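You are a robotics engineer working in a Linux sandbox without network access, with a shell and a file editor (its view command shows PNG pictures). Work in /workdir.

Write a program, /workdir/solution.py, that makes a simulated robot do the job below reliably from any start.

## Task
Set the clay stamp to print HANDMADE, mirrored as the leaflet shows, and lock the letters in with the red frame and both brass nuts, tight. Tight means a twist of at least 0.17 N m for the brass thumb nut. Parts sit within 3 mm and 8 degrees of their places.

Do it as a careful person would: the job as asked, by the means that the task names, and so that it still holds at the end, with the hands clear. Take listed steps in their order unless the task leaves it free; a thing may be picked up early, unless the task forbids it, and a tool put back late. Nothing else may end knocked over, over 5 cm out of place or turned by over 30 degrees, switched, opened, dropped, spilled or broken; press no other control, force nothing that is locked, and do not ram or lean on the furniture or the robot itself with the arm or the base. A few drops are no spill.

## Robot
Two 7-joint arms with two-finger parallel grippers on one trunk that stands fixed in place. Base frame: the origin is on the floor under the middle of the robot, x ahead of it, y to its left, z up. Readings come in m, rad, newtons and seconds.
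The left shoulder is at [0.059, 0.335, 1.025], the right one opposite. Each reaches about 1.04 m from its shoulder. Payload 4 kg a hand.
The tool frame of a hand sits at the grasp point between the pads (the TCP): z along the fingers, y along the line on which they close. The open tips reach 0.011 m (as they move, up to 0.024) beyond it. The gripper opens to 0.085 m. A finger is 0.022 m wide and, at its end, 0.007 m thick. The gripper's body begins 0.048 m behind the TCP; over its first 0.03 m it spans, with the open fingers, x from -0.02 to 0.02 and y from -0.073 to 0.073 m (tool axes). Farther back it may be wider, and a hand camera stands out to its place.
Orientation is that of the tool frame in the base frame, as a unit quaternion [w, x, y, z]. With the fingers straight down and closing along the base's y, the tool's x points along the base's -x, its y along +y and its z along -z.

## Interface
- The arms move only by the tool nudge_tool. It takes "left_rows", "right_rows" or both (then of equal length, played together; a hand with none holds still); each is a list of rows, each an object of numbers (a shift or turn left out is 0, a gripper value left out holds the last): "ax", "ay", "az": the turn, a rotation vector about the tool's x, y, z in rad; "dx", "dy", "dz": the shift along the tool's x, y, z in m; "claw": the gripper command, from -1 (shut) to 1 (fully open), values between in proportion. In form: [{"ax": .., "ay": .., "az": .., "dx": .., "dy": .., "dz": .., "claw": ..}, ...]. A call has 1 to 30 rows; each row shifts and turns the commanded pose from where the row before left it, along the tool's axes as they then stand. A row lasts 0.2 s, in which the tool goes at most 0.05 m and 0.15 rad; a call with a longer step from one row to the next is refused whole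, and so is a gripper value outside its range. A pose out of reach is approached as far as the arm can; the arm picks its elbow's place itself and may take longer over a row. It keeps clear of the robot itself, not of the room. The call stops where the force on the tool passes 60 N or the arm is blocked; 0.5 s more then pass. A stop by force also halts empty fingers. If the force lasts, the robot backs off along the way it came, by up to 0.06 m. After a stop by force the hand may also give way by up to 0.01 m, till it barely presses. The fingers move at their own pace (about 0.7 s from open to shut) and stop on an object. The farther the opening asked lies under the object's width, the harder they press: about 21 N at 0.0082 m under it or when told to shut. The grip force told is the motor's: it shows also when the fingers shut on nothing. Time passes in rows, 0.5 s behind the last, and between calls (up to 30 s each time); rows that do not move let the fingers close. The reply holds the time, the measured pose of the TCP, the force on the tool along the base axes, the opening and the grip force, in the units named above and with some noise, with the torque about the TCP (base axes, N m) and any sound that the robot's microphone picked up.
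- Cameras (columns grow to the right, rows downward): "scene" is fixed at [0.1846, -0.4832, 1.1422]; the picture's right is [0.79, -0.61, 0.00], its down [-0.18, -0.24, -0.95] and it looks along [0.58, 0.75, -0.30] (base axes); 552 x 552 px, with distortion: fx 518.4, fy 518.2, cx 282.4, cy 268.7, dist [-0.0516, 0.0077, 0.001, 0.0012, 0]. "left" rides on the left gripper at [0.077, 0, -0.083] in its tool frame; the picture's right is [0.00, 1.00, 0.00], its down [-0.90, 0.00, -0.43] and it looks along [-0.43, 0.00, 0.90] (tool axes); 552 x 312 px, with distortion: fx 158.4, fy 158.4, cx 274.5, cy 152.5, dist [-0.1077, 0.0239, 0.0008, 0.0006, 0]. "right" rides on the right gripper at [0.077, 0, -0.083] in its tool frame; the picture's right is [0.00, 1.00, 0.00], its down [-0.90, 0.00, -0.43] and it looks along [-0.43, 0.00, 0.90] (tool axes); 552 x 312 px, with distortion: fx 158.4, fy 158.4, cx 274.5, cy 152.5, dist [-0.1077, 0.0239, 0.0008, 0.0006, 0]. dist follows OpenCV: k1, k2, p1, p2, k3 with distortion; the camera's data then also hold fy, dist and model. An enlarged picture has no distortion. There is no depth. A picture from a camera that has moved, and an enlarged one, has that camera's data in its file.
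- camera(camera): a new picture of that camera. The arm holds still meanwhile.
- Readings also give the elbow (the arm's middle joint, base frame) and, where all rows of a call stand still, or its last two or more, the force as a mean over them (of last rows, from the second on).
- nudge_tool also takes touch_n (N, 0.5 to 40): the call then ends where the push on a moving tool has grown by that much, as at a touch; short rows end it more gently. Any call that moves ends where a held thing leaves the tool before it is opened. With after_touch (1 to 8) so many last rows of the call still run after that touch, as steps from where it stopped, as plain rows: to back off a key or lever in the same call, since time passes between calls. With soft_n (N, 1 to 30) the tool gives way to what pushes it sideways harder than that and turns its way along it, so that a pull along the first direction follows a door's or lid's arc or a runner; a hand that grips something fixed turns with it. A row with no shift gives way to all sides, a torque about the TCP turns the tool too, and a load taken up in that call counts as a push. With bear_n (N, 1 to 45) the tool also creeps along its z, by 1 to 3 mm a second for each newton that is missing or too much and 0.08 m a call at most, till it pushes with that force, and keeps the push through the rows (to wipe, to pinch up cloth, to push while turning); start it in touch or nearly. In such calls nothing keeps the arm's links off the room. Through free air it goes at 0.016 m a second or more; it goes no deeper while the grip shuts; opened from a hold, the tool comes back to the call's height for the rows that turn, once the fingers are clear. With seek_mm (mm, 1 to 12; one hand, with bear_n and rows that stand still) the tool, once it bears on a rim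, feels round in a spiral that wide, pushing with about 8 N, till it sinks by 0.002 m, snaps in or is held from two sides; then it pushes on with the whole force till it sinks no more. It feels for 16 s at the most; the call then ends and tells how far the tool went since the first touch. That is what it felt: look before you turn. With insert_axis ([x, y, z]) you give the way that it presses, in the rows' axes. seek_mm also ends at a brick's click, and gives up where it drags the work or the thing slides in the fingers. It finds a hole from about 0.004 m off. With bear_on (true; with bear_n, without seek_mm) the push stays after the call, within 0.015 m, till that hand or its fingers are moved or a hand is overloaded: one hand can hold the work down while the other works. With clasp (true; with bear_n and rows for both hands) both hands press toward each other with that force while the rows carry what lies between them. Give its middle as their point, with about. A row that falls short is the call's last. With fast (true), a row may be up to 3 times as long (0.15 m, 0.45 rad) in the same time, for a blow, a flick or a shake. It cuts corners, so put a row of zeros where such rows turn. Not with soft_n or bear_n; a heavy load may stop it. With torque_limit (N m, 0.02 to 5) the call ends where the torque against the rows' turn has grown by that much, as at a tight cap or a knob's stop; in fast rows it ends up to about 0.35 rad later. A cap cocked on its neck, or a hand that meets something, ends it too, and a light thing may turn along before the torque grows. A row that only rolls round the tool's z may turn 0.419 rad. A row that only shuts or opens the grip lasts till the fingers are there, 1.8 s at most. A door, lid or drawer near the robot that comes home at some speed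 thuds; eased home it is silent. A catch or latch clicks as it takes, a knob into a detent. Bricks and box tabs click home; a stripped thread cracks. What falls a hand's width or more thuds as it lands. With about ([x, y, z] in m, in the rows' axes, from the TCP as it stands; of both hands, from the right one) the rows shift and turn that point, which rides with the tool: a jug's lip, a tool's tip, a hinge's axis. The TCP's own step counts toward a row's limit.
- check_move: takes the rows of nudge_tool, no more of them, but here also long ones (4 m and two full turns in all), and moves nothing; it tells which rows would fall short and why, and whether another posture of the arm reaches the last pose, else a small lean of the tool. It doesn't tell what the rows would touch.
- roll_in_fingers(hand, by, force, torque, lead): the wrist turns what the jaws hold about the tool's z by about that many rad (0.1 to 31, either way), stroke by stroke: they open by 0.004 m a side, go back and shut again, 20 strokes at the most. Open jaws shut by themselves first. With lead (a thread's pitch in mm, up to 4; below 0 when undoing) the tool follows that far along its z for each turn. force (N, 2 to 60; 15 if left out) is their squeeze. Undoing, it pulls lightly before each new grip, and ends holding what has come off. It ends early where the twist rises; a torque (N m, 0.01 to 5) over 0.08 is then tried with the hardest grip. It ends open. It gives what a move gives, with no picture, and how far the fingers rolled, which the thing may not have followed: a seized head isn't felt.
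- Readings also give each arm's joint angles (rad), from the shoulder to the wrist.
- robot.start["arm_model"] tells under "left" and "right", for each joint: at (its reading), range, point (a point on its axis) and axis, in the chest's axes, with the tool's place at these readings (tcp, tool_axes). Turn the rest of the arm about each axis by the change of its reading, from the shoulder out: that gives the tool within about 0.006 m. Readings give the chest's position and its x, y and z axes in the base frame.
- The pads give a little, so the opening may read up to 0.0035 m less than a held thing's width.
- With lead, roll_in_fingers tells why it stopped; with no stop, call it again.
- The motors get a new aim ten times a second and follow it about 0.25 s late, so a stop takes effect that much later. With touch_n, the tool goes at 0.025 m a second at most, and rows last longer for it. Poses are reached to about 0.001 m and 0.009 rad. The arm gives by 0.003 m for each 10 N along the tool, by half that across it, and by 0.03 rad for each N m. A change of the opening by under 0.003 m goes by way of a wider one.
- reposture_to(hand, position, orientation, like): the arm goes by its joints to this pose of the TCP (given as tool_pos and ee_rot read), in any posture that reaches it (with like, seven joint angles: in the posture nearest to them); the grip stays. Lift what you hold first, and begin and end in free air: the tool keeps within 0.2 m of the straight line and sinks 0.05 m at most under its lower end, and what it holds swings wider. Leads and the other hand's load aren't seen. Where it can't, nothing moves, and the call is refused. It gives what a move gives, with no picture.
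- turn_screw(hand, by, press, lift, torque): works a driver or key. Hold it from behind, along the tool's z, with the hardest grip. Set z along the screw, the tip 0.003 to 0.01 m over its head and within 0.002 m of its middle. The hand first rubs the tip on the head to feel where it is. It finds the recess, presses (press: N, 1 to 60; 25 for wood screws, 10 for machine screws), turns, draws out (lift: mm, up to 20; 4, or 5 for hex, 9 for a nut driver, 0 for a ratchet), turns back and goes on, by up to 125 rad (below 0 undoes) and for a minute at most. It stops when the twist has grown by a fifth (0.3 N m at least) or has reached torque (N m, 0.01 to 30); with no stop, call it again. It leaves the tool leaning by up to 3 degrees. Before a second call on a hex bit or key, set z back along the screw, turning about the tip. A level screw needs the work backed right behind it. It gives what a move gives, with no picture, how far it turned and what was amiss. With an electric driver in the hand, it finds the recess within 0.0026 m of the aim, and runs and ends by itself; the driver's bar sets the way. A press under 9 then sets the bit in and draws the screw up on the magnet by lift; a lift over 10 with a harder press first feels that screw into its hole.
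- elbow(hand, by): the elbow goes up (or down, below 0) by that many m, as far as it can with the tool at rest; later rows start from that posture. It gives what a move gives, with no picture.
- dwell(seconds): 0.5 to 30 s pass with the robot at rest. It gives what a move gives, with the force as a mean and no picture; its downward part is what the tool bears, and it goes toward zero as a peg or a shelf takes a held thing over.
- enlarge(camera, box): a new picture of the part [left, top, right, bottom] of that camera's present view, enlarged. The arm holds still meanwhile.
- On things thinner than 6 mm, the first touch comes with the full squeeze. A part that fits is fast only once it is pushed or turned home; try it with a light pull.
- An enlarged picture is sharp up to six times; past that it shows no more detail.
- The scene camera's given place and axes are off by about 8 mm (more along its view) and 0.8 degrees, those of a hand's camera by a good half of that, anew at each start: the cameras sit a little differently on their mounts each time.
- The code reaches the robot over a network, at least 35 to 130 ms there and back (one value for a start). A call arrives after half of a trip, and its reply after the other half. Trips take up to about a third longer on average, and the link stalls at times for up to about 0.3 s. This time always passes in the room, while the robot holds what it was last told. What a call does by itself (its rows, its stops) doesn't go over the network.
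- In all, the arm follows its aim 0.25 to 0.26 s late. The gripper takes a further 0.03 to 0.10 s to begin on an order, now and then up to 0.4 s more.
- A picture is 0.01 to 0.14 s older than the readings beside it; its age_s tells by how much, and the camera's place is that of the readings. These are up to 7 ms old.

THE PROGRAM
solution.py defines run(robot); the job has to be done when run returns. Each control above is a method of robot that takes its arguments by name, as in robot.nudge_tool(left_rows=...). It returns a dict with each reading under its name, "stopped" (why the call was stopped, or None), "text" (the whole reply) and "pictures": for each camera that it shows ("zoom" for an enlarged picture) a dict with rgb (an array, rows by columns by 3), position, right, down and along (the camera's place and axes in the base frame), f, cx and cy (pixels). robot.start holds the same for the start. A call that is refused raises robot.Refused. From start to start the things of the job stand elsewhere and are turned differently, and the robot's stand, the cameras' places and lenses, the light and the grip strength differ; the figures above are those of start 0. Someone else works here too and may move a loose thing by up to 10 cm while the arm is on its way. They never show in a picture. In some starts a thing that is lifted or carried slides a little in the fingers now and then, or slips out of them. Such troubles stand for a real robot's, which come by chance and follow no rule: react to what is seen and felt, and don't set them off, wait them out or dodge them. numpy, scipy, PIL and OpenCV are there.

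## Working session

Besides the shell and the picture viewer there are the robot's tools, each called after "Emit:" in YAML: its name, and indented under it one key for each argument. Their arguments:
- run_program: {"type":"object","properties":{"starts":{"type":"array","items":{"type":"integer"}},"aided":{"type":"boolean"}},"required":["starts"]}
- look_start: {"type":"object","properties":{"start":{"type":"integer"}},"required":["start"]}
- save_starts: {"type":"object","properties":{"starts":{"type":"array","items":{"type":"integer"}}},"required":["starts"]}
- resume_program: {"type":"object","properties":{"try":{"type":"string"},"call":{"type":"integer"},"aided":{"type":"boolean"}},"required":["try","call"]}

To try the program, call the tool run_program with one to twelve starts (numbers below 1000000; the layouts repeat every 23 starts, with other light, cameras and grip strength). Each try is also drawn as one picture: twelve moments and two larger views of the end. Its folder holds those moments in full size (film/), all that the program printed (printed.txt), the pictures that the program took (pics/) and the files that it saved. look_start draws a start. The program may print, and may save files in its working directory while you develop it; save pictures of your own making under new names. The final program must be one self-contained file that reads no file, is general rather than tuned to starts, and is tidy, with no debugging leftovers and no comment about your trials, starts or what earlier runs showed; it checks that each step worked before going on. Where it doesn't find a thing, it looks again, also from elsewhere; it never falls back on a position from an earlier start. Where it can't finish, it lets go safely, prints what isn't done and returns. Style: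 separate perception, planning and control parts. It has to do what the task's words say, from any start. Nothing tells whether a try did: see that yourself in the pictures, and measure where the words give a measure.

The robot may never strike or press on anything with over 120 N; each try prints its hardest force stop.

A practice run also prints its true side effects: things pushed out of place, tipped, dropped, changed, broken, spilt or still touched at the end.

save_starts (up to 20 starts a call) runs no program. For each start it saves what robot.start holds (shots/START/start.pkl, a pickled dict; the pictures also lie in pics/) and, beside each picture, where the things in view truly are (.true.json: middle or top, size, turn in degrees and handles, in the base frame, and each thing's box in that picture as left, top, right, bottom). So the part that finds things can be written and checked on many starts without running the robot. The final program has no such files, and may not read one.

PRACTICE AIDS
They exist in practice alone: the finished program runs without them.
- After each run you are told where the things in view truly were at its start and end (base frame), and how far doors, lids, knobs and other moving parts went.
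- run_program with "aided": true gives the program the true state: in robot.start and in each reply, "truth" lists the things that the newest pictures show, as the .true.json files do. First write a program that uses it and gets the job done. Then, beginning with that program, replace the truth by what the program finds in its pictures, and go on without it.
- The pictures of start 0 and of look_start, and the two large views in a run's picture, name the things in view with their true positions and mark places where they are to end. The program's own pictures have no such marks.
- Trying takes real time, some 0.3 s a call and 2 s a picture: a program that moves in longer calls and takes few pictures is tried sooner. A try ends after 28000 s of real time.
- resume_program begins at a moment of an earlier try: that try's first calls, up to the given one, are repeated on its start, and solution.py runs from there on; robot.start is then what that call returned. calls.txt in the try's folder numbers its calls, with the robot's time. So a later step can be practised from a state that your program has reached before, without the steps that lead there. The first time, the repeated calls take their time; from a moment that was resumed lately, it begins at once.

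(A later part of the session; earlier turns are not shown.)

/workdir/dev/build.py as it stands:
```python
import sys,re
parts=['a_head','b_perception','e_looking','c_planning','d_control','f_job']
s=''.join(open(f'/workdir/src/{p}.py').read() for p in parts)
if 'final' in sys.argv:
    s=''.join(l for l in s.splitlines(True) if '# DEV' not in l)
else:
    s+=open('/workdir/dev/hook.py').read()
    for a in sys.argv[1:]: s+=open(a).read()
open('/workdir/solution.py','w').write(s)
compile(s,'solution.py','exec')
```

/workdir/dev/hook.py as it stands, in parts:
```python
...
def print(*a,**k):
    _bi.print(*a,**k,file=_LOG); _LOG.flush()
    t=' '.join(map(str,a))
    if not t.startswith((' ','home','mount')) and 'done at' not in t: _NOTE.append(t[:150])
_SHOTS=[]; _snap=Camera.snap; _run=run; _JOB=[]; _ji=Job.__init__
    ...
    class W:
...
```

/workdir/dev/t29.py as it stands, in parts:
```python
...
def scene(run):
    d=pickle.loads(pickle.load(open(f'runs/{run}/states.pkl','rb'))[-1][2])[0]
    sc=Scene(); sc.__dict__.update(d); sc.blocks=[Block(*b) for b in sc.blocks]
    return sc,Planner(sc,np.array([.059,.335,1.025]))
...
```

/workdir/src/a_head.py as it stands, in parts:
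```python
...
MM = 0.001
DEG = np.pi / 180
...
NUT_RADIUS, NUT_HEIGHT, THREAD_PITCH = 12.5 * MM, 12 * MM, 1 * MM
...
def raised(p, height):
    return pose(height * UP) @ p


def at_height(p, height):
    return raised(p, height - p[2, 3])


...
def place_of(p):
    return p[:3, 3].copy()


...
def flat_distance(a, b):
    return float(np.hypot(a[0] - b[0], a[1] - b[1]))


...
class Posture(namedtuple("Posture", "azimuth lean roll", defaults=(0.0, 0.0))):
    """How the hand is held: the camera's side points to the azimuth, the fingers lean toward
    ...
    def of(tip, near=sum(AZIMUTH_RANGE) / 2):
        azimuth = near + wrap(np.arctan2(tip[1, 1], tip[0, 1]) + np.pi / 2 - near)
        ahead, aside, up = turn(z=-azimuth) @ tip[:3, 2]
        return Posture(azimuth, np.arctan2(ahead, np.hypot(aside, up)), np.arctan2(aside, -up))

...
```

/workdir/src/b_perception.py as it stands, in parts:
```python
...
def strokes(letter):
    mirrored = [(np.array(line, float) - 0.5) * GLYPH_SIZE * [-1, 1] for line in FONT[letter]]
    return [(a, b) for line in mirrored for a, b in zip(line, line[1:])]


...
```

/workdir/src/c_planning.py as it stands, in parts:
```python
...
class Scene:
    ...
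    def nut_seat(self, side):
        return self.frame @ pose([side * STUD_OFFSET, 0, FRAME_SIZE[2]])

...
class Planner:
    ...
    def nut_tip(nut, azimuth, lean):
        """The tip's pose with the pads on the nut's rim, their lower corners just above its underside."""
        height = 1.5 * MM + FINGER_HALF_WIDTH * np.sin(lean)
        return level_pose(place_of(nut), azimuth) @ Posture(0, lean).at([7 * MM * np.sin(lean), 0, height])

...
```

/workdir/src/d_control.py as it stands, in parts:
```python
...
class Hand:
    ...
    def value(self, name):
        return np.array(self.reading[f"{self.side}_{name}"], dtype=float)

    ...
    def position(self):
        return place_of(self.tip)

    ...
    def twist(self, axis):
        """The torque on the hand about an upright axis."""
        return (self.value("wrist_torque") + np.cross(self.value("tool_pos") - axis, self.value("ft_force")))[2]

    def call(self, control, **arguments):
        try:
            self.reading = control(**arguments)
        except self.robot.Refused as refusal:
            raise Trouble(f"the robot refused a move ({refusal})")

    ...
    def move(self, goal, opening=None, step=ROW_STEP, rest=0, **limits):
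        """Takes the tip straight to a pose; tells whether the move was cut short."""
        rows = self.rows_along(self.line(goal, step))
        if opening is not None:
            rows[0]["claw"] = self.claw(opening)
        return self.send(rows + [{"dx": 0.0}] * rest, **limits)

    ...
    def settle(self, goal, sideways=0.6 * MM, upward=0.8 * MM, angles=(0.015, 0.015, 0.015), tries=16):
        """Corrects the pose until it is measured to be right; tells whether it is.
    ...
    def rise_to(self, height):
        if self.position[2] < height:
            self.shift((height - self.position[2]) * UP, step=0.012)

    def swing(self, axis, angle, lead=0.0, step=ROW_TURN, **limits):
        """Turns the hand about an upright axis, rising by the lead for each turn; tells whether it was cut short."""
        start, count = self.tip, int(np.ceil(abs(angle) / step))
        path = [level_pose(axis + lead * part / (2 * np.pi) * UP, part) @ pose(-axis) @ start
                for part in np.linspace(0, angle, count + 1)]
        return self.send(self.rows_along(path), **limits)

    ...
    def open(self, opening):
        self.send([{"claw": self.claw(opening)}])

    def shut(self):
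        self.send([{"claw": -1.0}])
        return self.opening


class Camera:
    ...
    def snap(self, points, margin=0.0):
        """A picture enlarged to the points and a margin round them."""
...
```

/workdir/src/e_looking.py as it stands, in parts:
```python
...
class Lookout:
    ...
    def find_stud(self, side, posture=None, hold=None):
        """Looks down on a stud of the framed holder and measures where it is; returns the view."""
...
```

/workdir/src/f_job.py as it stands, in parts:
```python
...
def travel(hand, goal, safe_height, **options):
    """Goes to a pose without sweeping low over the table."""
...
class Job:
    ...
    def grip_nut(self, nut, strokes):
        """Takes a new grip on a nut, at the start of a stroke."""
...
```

```bash
cd /workdir && cat > dev/curve2.py <<'E'
def truth(seat):
    job.camera.snap(place_of(seat),0.16)
    t=_SHOTS[-1]['truth']; t=t if isinstance(t,list) else t.get('things')
    n=min((x for x in t if 'nut' in x['name']),key=lambda t:flat_distance(t['centre'],place_of(seat)))
    h=[x for x in t if 'holder' in x['name']]
    return n['yaw']-h[0]['yaw'],h[0]['yaw'],np.round(n['centre'],4)
for side in (-1,1):
    job.lookout.find_stud(side); seat=scene.nut_seat(side); strokes=job.planner.strokes(seat); ax=place_of(seat)
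    tip=job.planner.nut_tip(seat,strokes.start,strokes.lean)
    travel(hand,at_height(tip,job.safe_height),job.safe_height,opening=.036); hand.move(tip,step=5*MM,touch_n=4)
    print('  side',side,np.degrees(strokes),truth(seat))
    sweep=min(strokes.start-strokes.end,120*DEG)
    for i in range(3):
        job.grip_nut(seat,strokes); hand.swing(ax,-sweep,0); print('  exp stroke',hand.reading['time_s'],truth(seat),hand.value('ft_force'))
    for i in range(4):
        job.grip_nut(seat,strokes._replace(start=strokes.start-i*8*DEG)); hand.swing(ax,-20*DEG,0,3*DEG); print('  exp short',hand.reading['time_s'],truth(seat),hand.value('ft_force'))
    for i in range(2):
        job.grip_nut(seat,strokes); hand.swing(ax,-sweep,0,0.38,fast=True); print('  exp fast',hand.reading['time_s'],truth(seat),hand.value('ft_force'))
    for i in range(2):
        job.grip_nut(seat,strokes); hand.swing(ax,-60*DEG,0,0.5*DEG); print('  exp slow',hand.reading['time_s'],truth(seat),hand.value('ft_force'))
    job.grip_nut(seat,strokes)
    for i in range(25):
        hand.swing(ax,-2*DEG,0,1*DEG)
        if hand.twist(ax)>0.17: break
    for i in range(2):
        hand.call(robot.dwell,seconds=15); print('  exp dwell',hand.reading['time_s'],truth(seat),hand.twist(ax))
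    if strokes.lean==0:
        hand.open(.036); hand.move(job.planner.nut_tip(seat,0,0))
        for i in range(2):
            hand.call(robot.roll_in_fingers,hand='left',by=3,force=60,torque=0.4,lead=1); print('  exp roll',hand.reading['time_s'],truth(seat),hand.reading['stopped'],hand.reading['text'][:300].replace('\n',' ; '))
    job.grip_nut(seat,strokes._replace(start=max(strokes.end,strokes.start-130*DEG)))
    for i in range(30):
        hand.swing(ax,3*DEG,THREAD_PITCH,1.5*DEG); print('  curve',round(Posture.of(hand.tip).azimuth/DEG,1),round(hand.twist(ax),2),truth(seat)[0])
    for i in range(30):
        hand.swing(ax,-3*DEG,THREAD_PITCH,1.5*DEG); print('  curve',round(Posture.of(hand.tip).azimuth/DEG,1),round(hand.twist(ax),2),truth(seat)[0])
    hand.open(.036); hand.rise_to(job.safe_height)
hand.rise_to(0.95)
E
python3 dev/res.py 032_start40 end dev/curve2.py
```

```text
call 727 of 727 ('end', 1097.8)
```

Emit:
resume_program:
  try: "032_start40"
  call: 727
  aided: true

```text
start 40: the program ran to its end; ended at 1195 s after 63 calls; force stops 0; side effects: none; picture: runs/035_start40/film.png
truly, at the start (base frame, m): type holder middle [0.734, 0.106, 0.755], turned -94.0 degrees; letter h block middle [0.568, 0.096, 0.76], turned -83.0 degrees; letter a block middle [0.564, 0.146, 0.76], turned -90.0 degrees; letter n block middle [0.62, 0.2, 0.76], turned -84.0 degrees; letter d block middle [0.575, -0.004, 0.76], turned 98.0 degrees; letter m block middle [0.631, 0.05, 0.76], turned -88.0 degrees; letter a block middle [0.635, 0.001, 0.76], turned -81.0 degrees; letter d block middle [0.624, 0.15, 0.76], turned 91.0 degrees; letter e block middle [0.571, 0.046, 0.76], turned -89.0 degrees; clamp frame middle [0.834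, 0.052, 0.756], turned -83.0 degrees; brass thumb nut middle [0.649, 0.295, 0.746], turned -62.0 degrees; brass thumb nut middle [0.722, -0.13, 0.746], turned -84.0 degrees; letter t block middle [0.56, 0.196, 0.76], turned -91.0 degrees; letter k block middle [0.627, 0.1, 0.76], turned -82.0 degrees; type tray middle [0.597, 0.098, 0.745], turned -86.0 degrees; brush carton middle [0.64, -0.218, 0.749], turned -2.0 degrees
truly, at the end (base frame, m): type holder middle [0.738, 0.139, 0.755], turned -99.0 degrees; letter h block middle [0.727, 0.073, 0.763], turned -99.0 degrees; letter a block middle [0.743, 0.167, 0.763], turned -99.0 degrees; letter n block middle [0.734, 0.111, 0.763], turned -99.0 degrees; letter d block middle [0.737, 0.129, 0.763], turned -99.0 degrees; letter m block middle [0.74, 0.148, 0.763], turned -99.0 degrees; letter a block middle [0.731, 0.091, 0.763], turned -99.0 degrees; letter d block middle [0.746, 0.185, 0.763], turned -99.0 degrees; letter e block middle [0.749, 0.204, 0.763], turned -99.0 degrees; clamp frame middle [0.738, 0.14, 0.756], turned -99.0 degrees; brass thumb nut middle [0.72, 0.028, 0.764], turned -114.0 degrees; brass thumb nut middle [0.756, 0.249, 0.764], turned -96.0 degrees; letter k block middle [0.627, 0.1, 0.76], turned -82.0 degrees; letter t block middle [0.56, 0.196, 0.76], turned -91.0 degrees; type tray middle [0.597, 0.098, 0.745], turned -86.0 degrees; frame rest middle [0.834, 0.052, 0.747], turned -84.0 degrees
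truly, parts that move: brown mailer left inner wall turns from 90 (shut) to 0 (open) degrees: 0 at the start, 0 to 0 on the way, 0 at the end
Traceback (most recent call last):
  File "solution.py", line 2077, in run
    try: _main(robot)
         ~~~~~^^^^^^^
  File "solution.py", line 2109 | eat),hand.value('ft_force'))
  File "solution.py", line 1925, in grip_nut
    raise Trouble("the fingers missed the nut")
<run_path>.Trouble: the fingers missed the nut
 elbow 0.3532
```

```bash
cd /workdir && grep -E "exp|side|Error|Trouble" runs/035_start40/log.txt | cut -c1-330; grep curve runs/035_start40/log.txt | awk '{printf "%s:%s:%s ", $2,$3,$4; if (NR%30==0) print "\n"}'
```

```text
  side -1 [   0.          130.34082335 -169.65917665] (14.0, -93.0, array([0.736, 0.219, 0.764]))
  exp stroke 1117.0 (10.0, -94.0, array([0.739, 0.22 , 0.764])) [-0.9 -1.2  0.1]
  exp stroke 1127.4 (7.0, -96.0, array([0.735, 0.217, 0.764])) [ 0.4  3.3 -0.5]
  exp stroke 1137.8 (5.0, -95.0, array([0.73 , 0.219, 0.764])) [ 0.9 -4.   0.5]
  exp short 1146.2 (4.0, -95.0, array([0.732, 0.219, 0.764])) [-0.8 -2.6  0.2]
  exp short 1151.3 (5.0, -96.0, array([0.733, 0.219, 0.764])) [-1.4 -3.2  0.1]
  exp short 1156.6 (4.0, -96.0, array([0.734, 0.22 , 0.764])) [ 0.3 -0.6 -1.3]
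  exp short 1161.8 (4.0, -96.0, array([0.735, 0.22 , 0.764])) [ 2.7  0.  -0.2]
  exp fast 1168.2 (3.0, -100.0, array([0.748, 0.221, 0.764])) [-1.5 -2.6  0.3]
  exp fast 1177.3 (3.0, -102.0, array([0.755, 0.222, 0.764])) [-0.8 -0.2  0.3]
  exp slow 1190.8 (3.0, -98.0, array([0.752, 0.246, 0.764])) [-0.8  0.8 -0.2]
    job.grip_nut(seat,strokes); hand.swing(ax,-60*DEG,0,0.5*DEG); print('  exp slow',hand.reading['time_s'],truth(seat),hand.value('ft_force'))
    raise Trouble("the fingers missed the nut")
<run_path>.Trouble: the fingers missed the nut
```

```bash
cd /workdir && cat > dev/curve2.py <<'E'
def truth(seat):
    job.camera.snap(place_of(seat),0.16)
    t=_SHOTS[-1]['truth']; t=t if isinstance(t,list) else t.get('things')
    n=min((x for x in t if 'nut' in x['name']),key=lambda t:flat_distance(t['centre'],place_of(seat)))
    h=[x for x in t if 'holder' in x['name']]
    return n['yaw']-h[0]['yaw'],h[0]['yaw'],np.round(n['centre'],4)
def approach(side):
    hand.open(.036); hand.rise_to(job.safe_height)
    job.lookout.find_stud(side); seat=scene.nut_seat(side); strokes=job.planner.strokes(seat); ax=place_of(seat)
    tip=job.planner.nut_tip(seat,strokes.start,strokes.lean)
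    travel(hand,at_height(tip,job.safe_height),job.safe_height,opening=.036); hand.move(tip,step=5*MM,touch_n=4)
    print('  side',side,np.degrees(strokes),truth(seat))
    return seat,strokes,ax
for side in (-1,1):
    seat,strokes,ax=approach(side)
    for i in range(9):
        job.grip_nut(seat,strokes._replace(start=strokes.start-(i%3)*35*DEG)); st=hand.swing(ax,-45*DEG,0,torque_limit=0.28); print('  exp stroke',hand.reading['time_s'],st,round(hand.twist(ax),2),truth(seat),hand.value('ft_force'))
    seat,strokes,ax=approach(side)
    job.grip_nut(seat,strokes)
    for i in range(25):
        hand.swing(ax,-2*DEG,0,1*DEG)
        if hand.twist(ax)>0.17: break
    for i in range(2):
        hand.call(robot.dwell,seconds=15); print('  exp dwell',hand.reading['time_s'],truth(seat),hand.twist(ax))
    if strokes.lean==0:
        hand.open(.036); hand.move(job.planner.nut_tip(seat,0,0))
        for i in range(1):
            hand.call(robot.roll_in_fingers,hand='left',by=3,force=60,torque=0.4,lead=1); print('  exp roll',hand.reading['time_s'],truth(seat),hand.reading['stopped'],hand.reading['text'][:300].replace('\n',' ; '))
    seat,strokes,ax=approach(side)
    for i in range(4):
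        job.grip_nut(seat,strokes._replace(start=max(strokes.end,strokes.start-130*DEG))); hand.swing(ax,20*DEG,THREAD_PITCH); print('  exp loosen',truth(seat))
    seat,strokes,ax=approach(side)
    job.grip_nut(seat,strokes)
    for i in range(30):
        hand.swing(ax,-3*DEG,THREAD_PITCH,1.5*DEG); print('  curve',round(Posture.of(hand.tip).azimuth/DEG,1),round(hand.twist(ax),2),truth(seat)[0])
    hand.open(.036); hand.rise_to(job.safe_height)
hand.rise_to(0.95)
E
python3 dev/res.py 032_start40 end dev/curve2.py
```

```text
call 727 of 727 ('end', 1097.8)
```

Emit:
resume_program:
  try: "032_start40"
  call: 727
  aided: true

```text
start 40: the program ran to its end; ended at 1556 s after 377 calls; force stops 0; side effects: none; picture: runs/036_start40/film.png
truly, at the start (base frame, m): type holder middle [0.734, 0.106, 0.755], turned -94.0 degrees; letter h block middle [0.568, 0.096, 0.76], turned -83.0 degrees; letter a block middle [0.564, 0.146, 0.76], turned -90.0 degrees; letter n block middle [0.62, 0.2, 0.76], turned -84.0 degrees; letter d block middle [0.575, -0.004, 0.76], turned 98.0 degrees; letter m block middle [0.631, 0.05, 0.76], turned -88.0 degrees; letter a block middle [0.635, 0.001, 0.76], turned -81.0 degrees; letter d block middle [0.624, 0.15, 0.76], turned 91.0 degrees; letter e block middle [0.571, 0.046, 0.76], turned -89.0 degrees; clamp frame middle [0.834, 0.052, 0.756], turned -83.0 degrees; brass thumb nut middle [0.649, 0.295, 0.746], turned -62.0 degrees; brass thumb nut middle [0.722, -0.13, 0.746], turned -84.0 degrees; letter t block middle [0.56, 0.196, 0.76], turned -91.0 degrees; letter k block middle [0.627, 0.1, 0.76], turned -82.0 degrees; type tray middle [0.597, 0.098, 0.745], turned -86.0 degrees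; brush carton middle [0.64, -0.218, 0.749], turned -2.0 degrees
truly, at the end (base frame, m): type holder middle [0.72, 0.11, 0.755], turned -92.0 degrees; letter h block middle [0.717, 0.044, 0.763], turned -92.0 degrees; letter a block middle [0.721, 0.138, 0.763], turned -92.0 degrees; letter n block middle [0.719, 0.082, 0.763], turned -92.0 degrees; letter d block middle [0.719, 0.1, 0.763], turned -92.0 degrees; letter m block middle [0.72, 0.119, 0.763], turned -92.0 degrees; letter a block middle [0.718, 0.062, 0.763], turned -92.0 degrees; letter d block middle [0.722, 0.158, 0.763], turned -93.0 degrees; letter e block middle [0.723, 0.177, 0.763], turned -92.0 degrees; clamp frame middle [0.719, 0.111, 0.756], turned -92.0 degrees; brass thumb nut middle [0.715, -0.002, 0.764], turned -114.0 degrees; brass thumb nut middle [0.725, 0.222, 0.764], turned -72.0 degrees; letter k block middle [0.627, 0.1, 0.76], turned -82.0 degrees; frame rest middle [0.834, 0.052, 0.747], turned -84.0 degrees; type tray middle [0.597, 0.098, 0.745], turned -86.0 degrees; trinket dish middle [0.765, -0.215, 0.75], turned -90.0 degrees
 elbow 0.3249
```

```bash
cd /workdir && grep -E "exp|side|Error|Trouble" runs/036_start40/log.txt | cut -c1-430; grep curve runs/036_start40/log.txt | awk '{printf "%s:%s:%s ", $2,$3,$4; if (NR%30==0) print "\n"}'
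```

```text
  side -1 [   0.          130.33115813 -169.66884187] (14.0, -93.0, array([0.736, 0.219, 0.764]))
  exp stroke 1115.5 True -0.14 (15.0, -93.0, array([0.735, 0.219, 0.764])) [-2.3  0.6 -0.6]
  exp stroke 1121.9 False 0.2 (15.0, -93.0, array([0.734, 0.219, 0.764])) [ 0.9 -0.8  0.3]
  exp stroke 1126.1 True -0.22 (14.0, -93.0, array([0.733, 0.219, 0.764])) [0.4 1.4 0. ]
  exp stroke 1132.0 True -0.24 (14.0, -93.0, array([0.733, 0.219, 0.764])) [-0.7  0.1 -0.3]
  exp stroke 1137.0 True -0.31 (15.0, -93.0, array([0.735, 0.219, 0.764])) [-2.6 -0.5 -0.9]
  exp stroke 1142.0 True -0.17 (14.0, -93.0, array([0.733, 0.22 , 0.764])) [0.  0.2 0.4]
  exp stroke 1149.6 False 0.12 (14.0, -93.0, array([0.734, 0.22 , 0.764])) [-0.1  1.2  0.1]
  exp stroke 1154.1 True -0.21 (14.0, -93.0, array([0.734, 0.22 , 0.764])) [-1.1  0.8  0. ]
  exp stroke 1159.3 True -0.25 (15.0, -93.0, array([0.733, 0.22 , 0.764])) [0.  0.4 0.3]
  side -1 [   0.          130.35309982 -169.64690018] (14.0, -92.0, array([0.731, 0.22 , 0.764]))
  exp dwell 1204.5 (13.0, -92.0, array([0.731, 0.22 , 0.764])) 0.09728611546283167
  exp dwell 1220.2 (13.0, -92.0, array([0.731, 0.22 , 0.764])) 0.10822263980029208
  exp roll 1245.2 (12.0, -91.0, array([0.727, 0.22 , 0.764])) the twist at the wrist rose to the torque asked for time_s: 1245.2 ; left_tool_pos: [0.7303, 0.2196, 0.7825] ; left_ee_rot: [0.0, -0.669, 0.744, 0.0] ; left_ft_force: [-0.3, 0.4, -0.6] ; left_mean force: [0.2, 0.0, -0.17] ; left_wrist_torque: [0.02, 0.02, -0.03] ; left_gripper_width: 0.0375 ; left_grip_force: 0.0 ; left_joint angles: [0.117, 1.154, -0.14, 0.766, 0.1
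  side -1 [   0.          130.26739322 -169.73260678] (12.0, -91.0, array([0.727, 0.22 , 0.764]))
  exp loosen (14.0, -90.0, array([0.726, 0.221, 0.764]))
  exp loosen (34.0, -90.0, array([0.726, 0.221, 0.764]))
  exp loosen (54.0, -90.0, array([0.726, 0.221, 0.765]))
  exp loosen (74.0, -90.0, array([0.726, 0.221, 0.765]))
  side -1 [   0.         130.3163218 -169.6836782] (74.0, -90.0, array([0.726, 0.221, 0.765]))
  side 1 [ 10.          38.04132609 -91.95867391] (-15.0, -90.0, array([ 0.723, -0.003,  0.764]))
  exp stroke 1354.7 False 0.21 (-18.0, -90.0, array([ 0.723, -0.003,  0.764])) [-0.8 -1.9  0.7]
  exp stroke 1360.7 False 0.14 (-18.0, -90.0, array([ 0.723, -0.003,  0.764])) [ 0.4  1.4 -0.4]
  exp stroke 1366.4 False 0.13 (-18.0, -90.0, array([ 0.723, -0.003,  0.764])) [-1.9 -0.1  2.3]
  exp stroke 1374.8 False 0.17 (-18.0, -91.0, array([ 0.722, -0.003,  0.764])) [-1.5 -2.   0.4]
  exp stroke 1380.6 False 0.14 (-18.0, -91.0, array([ 0.722, -0.003,  0.764])) [-0.8 -1.8  0. ]
  exp stroke 1386.3 False 0.13 (-19.0, -91.0, array([ 0.722, -0.003,  0.764])) [-2.7 -0.1  0.7]
  exp stroke 1395.0 False 0.17 (-19.0, -91.0, array([ 0.722, -0.003,  0.764])) [ 0.4 -2.2 -1. ]
  exp stroke 1400.6 False 0.15 (-19.0, -91.0, array([ 0.722, -0.003,  0.764])) [-1.1 -2.1 -0.3]
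  exp stroke 1407.2 False 0.08 (-19.0, -91.0, array([ 0.722, -0.003,  0.764])) [-3.3 -1.9  1.4]
  side 1 [ 10.         37.9715112 -92.0284888] (-19.0, -91.0, array([ 0.722, -0.003,  0.764]))
  exp dwell 1447.6 (-20.0, -91.0, array([ 0.721, -0.003,  0.764])) 0.04609402343675693
  exp dwell 1463.4 (-20.0, -91.0, array([ 0.721, -0.003,  0.764])) 0.0871537493887771
  side 1 [ 10.          37.99197756 -92.00802244] (-20.0, -91.0, array([ 0.721, -0.003,  0.764]))
  exp loosen (-20.0, -91.0, array([ 0.721, -0.003,  0.764]))
  exp loosen (-20.0, -91.0, array([ 0.72 , -0.003,  0.764]))
  exp loosen (-20.0, -91.0, array([ 0.72 , -0.003,  0.764]))
  exp loosen (-20.0, -91.0, array([ 0.72 , -0.003,  0.764]))
  side 1 [ 10.         37.9011154 -92.0988846] (-20.0, -91.0, array([ 0.72 , -0.003,  0.764]))
127.7:-0.01:71.0 124.5:0.02:68.0 121.8:0.04:65.0 118.7:0.08:62.0 115.7:0.09:59.0 112.6:0.05:56.0 109.7:0.15:54.0 106.7:0.06:50.0 103.5:0.04:47.0 100.8:0.12:45.0 97.7:0.08:42.0 94.6:0.06:39.0 91.8:0.04:36.0 88.8:0.11:33.0 85.7:0.21:30.0 83.1:0.21:29.0 79.9:0.14:28.0 76.9:0.17:28.0 74.2:0.25:27.0 71.0:0.32:25.0 68.1:0.34:24.0 65.3:0.35:22.0 62.3:0.26:21.0 59.1:0.36:20.0 55.9:0.29:20.0 53.0:0.29:20.0 49.8:0.18:20.0 46.8:0.19:20.0 43.7:0.23:20.0 40.7:0.17:20.0 

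35.3:0.13:-20.0 32.3:0.04:-20.0 28.8:0.01:-20.0 26.2:0.09:-20.0 23.4:0.2:-19.0 20.3:0.19:-19.0 17.2:0.17:-20.0 14.4:0.14:-20.0 11.0:0.15:-20.0 8.0:0.14:-20.0 5.3:0.08:-20.0 1.8:0.09:-20.0 -1.0:0.04:-20.0 -4.0:0.03:-20.0 -6.8:0.14:-20.0 -9.7:0.24:-21.0 -12.5:0.19:-21.0 -15.8:0.16:-21.0 -19.0:0.17:-21.0 -22.0:0.16:-21.0 -24.9:0.14:-21.0 -28.1:0.12:-21.0 -31.1:0.02:-21.0 -34.0:0.01:-21.0 -37.0:0.12:-21.0 -39.8:0.23:-21.0 -42.8:0.21:-21.0 -45.7:0.17:-22.0 -48.9:0.17:-22.0 -52.2:0.11:-22.0 
```

```bash
cd /workdir && cat > dev/curve3.py <<'E'
def truth(seat):
    job.camera.snap(place_of(seat),0.16)
    t=_SHOTS[-1]['truth']; t=t if isinstance(t,list) else t.get('things')
    n=min((x for x in t if 'nut' in x['name']),key=lambda t:flat_distance(t['centre'],place_of(seat)))
    h=[x for x in t if 'holder' in x['name']]
    return n['yaw']-h[0]['yaw'],h[0]['yaw'],np.round(n['centre'],4)
for side,az,dz,lean in [(-1,130,0,0),(-1,75,0,0),(-1,20,0,0),(-1,-60,0,0),(-1,75,3,0),(-1,75,-1,0),(-1,20,0,12),(1,20,0,10),(1,-45,0,10),(1,20,3,10),(1,20,-1,10),(1,-5,0,25),(1,-5,0,5)]:
    hand.open(.036); hand.rise_to(job.safe_height)
    job.lookout.find_stud(side); seat=scene.nut_seat(side); ax=place_of(seat)
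    tip=raised(job.planner.nut_tip(seat,az*DEG,lean*DEG),dz*MM)
    travel(hand,at_height(tip,job.safe_height),job.safe_height,opening=.036); hand.move(tip,step=5*MM,touch_n=4); hand.settle(tip,tries=4); hand.shut()
    t0=truth(seat); tw=[]; F=[]; W=[]
    for i in range(20):
        hand.swing(ax,-3*DEG,0,1.5*DEG); tw.append(hand.twist(ax)); F.append(hand.tip[:3,:3].T@hand.value('ft_force')); W.append(hand.opening)
    print('  exp',side,az,dz,lean,t0[0],'->',truth(seat)[0],'mean',np.mean(tw).round(3),'F',np.mean(F,0).round(1),'w',np.mean(W).round(4),'z',(1e3*(hand.position[2]-seat[2,3])).round(1),hand.value('grip_force'),(100*np.array(tw)).round().astype(int))
hand.open(.036); hand.rise_to(0.95)
E
python3 dev/res.py 032_start40 end dev/curve3.py
```

```text
call 727 of 727 ('end', 1097.8)
```

Emit:
resume_program:
  try: "032_start40"
  call: 727
  aided: true

```text
start 40: the program ran to its end; ended at 1575 s after 433 calls; force stops 0; side effects: none; picture: runs/037_start40/film.png
truly, at the start (base frame, m): type holder middle [0.734, 0.106, 0.755], turned -94.0 degrees; letter h block middle [0.568, 0.096, 0.76], turned -83.0 degrees; letter a block middle [0.564, 0.146, 0.76], turned -90.0 degrees; letter n block middle [0.62, 0.2, 0.76], turned -84.0 degrees; letter d block middle [0.575, -0.004, 0.76], turned 98.0 degrees; letter m block middle [0.631, 0.05, 0.76], turned -88.0 degrees; letter a block middle [0.635, 0.001, 0.76], turned -81.0 degrees; letter d block middle [0.624, 0.15, 0.76], turned 91.0 degrees; letter e block middle [0.571, 0.046, 0.76], turned -89.0 degrees; clamp frame middle [0.834, 0.052, 0.756], turned -83.0 degrees; brass thumb nut middle [0.649, 0.295, 0.746], turned -62.0 degrees; brass thumb nut middle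 [0.722, -0.13, 0.746], turned -84.0 degrees; letter t block middle [0.56, 0.196, 0.76], turned -91.0 degrees; letter k block middle [0.627, 0.1, 0.76], turned -82.0 degrees; type tray middle [0.597, 0.098, 0.745], turned -86.0 degrees; brush carton middle [0.64, -0.218, 0.749], turned -2.0 degrees
truly, at the end (base frame, m): type holder middle [0.726, 0.109, 0.755], turned -94.0 degrees; letter h block middle [0.722, 0.042, 0.763], turned -94.0 degrees; letter a block middle [0.728, 0.137, 0.763], turned -94.0 degrees; letter n block middle [0.724, 0.08, 0.763], turned -94.0 degrees; letter d block middle [0.725, 0.099, 0.763], turned -94.0 degrees; letter m block middle [0.727, 0.118, 0.763], turned -94.0 degrees; letter a block middle [0.723, 0.061, 0.763], turned -94.0 degrees; letter d block middle [0.73, 0.156, 0.763], turned -94.0 degrees; letter e block middle [0.731, 0.175, 0.763], turned -94.0 degrees; clamp frame middle [0.726, 0.109, 0.756], turned -94.0 degrees; brass thumb nut middle [0.718, -0.003, 0.764], turned -117.0 degrees; brass thumb nut middle [0.734, 0.22, 0.764], turned -88.0 degrees; letter k block middle [0.627, 0.1, 0.76], turned -82.0 degrees; frame rest middle [0.834, 0.052, 0.747], turned -84.0 degrees; type tray middle [0.597, 0.098, 0.745], turned -86.0 degrees; trinket dish middle [0.765, -0.215, 0.75], turned -90.0 degrees
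 elbow 0.3184
```

```bash
cd /workdir && grep -E "exp|Error|Trouble" runs/037_start40/log.txt | cut -c1-430
```

```text
  exp -1 130 0 0 14.0 -> 12.0 mean 0.138 F [ 0.8  1.8 -0.3] w 0.0245 z 1.7 19.8 [10  7  6 13 23 22 21 17 12 15  7  8  1  7 15 21 24 21 16 12]
  exp -1 75 0 0 13.0 -> 11.0 mean 0.127 F [ 0.2  1.7 -0.1] w 0.0246 z 2.2 19.6 [13 12 12  9  5  2 19 26 25 14 14 14  9  9  6  0 12 21 16 18]
  exp -1 20 0 0 11.0 -> 9.0 mean 0.111 F [0.6 1.  0.2] w 0.0246 z 2.3 19.6 [13 18 13 10  9  5  3 -6 10 23 19 20 12 13 10 10  9 -6 14 22]
  exp -1 -60 0 0 9.0 -> 8.0 mean 0.197 F [ 0.5 -0.7  1.9] w 0.0244 z 1.0 20.3 [11 15 18 35 27 25 25 21 20 16  9  8 21 26 21 21 23 22 17 14]
  exp -1 75 3 0 8.0 -> 7.0 mean 0.116 F [ 0.4  2.  -0.3] w 0.0245 z 4.1 19.8 [17 17 13 11  7  5  2  9 17 21 23 15 11 12 10  9  2  0 18 14]
  exp -1 75 -1 0 7.0 -> 7.0 mean 0.254 F [-0.2  0.9 -1.2] w 0.0245 z 0.9 19.2 [27 34 25 25 20 16 16 25 31 38 28 42 18 29 20 23 12 23 19 36]
  exp -1 20 0 12 7.0 -> 6.0 mean 0.119 F [1.5 2.8 0.2] w 0.0246 z 4.0 20.3 [17 22 18 20 15  6 13  7  6  6 20 23 18 12 10  7 13  3  3 -2]
  exp 1 20 0 10 -14.0 -> -17.0 mean 0.119 F [ 1.   3.2 -0.1] w 0.0245 z 2.7 20.1 [17 15 11  7  8  2  5 13 24 17 14 13 15  8  6 -3  5 21 21 21]
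  exp 1 -45 0 10 -17.0 -> -19.0 mean 0.121 F [-0.2 -0.2  0.1] w 0.0247 z 3.7 20.1 [12 13 11  2  4  8 18 25 15 17 13  8 11  5  5  3 19 20 14 18]
  exp 1 20 3 10 -19.0 -> -19.0 mean 0.109 F [ 1.2  2.9 -0.5] w 0.0247 z 6.7 20.1 [15 18 14 16  9 10  5 -6 13 21 14 17 16 15  8  6  7  0 10 14]
  exp 1 20 -1 10 -19.0 -> -20.0 mean 0.128 F [-0.6  1.5 -2.1] w 0.0246 z 2.7 20.0 [22 22 13 14 12  3  8  3  7 22 27 20 21 18 12  7  4  3  2 17]
  exp 1 -5 0 25 -20.0 -> -21.0 mean 0.101 F [ 0.7  0.4 -0.1] w 0.0246 z 6.1 19.6 [ 1 13 24 18 17  8  8  6  5 -6 11 17 20 15  6 12 14  6 11 -3]
  exp 1 -5 0 5 -21.0 -> -23.0 mean 0.141 F [0.5 1.8 0. ] w 0.0246 z 2.9 19.8 [ 7 18 29 19 16 15 15 10  6  9  2 16 23 23 14 20 14 13  8  7]
```

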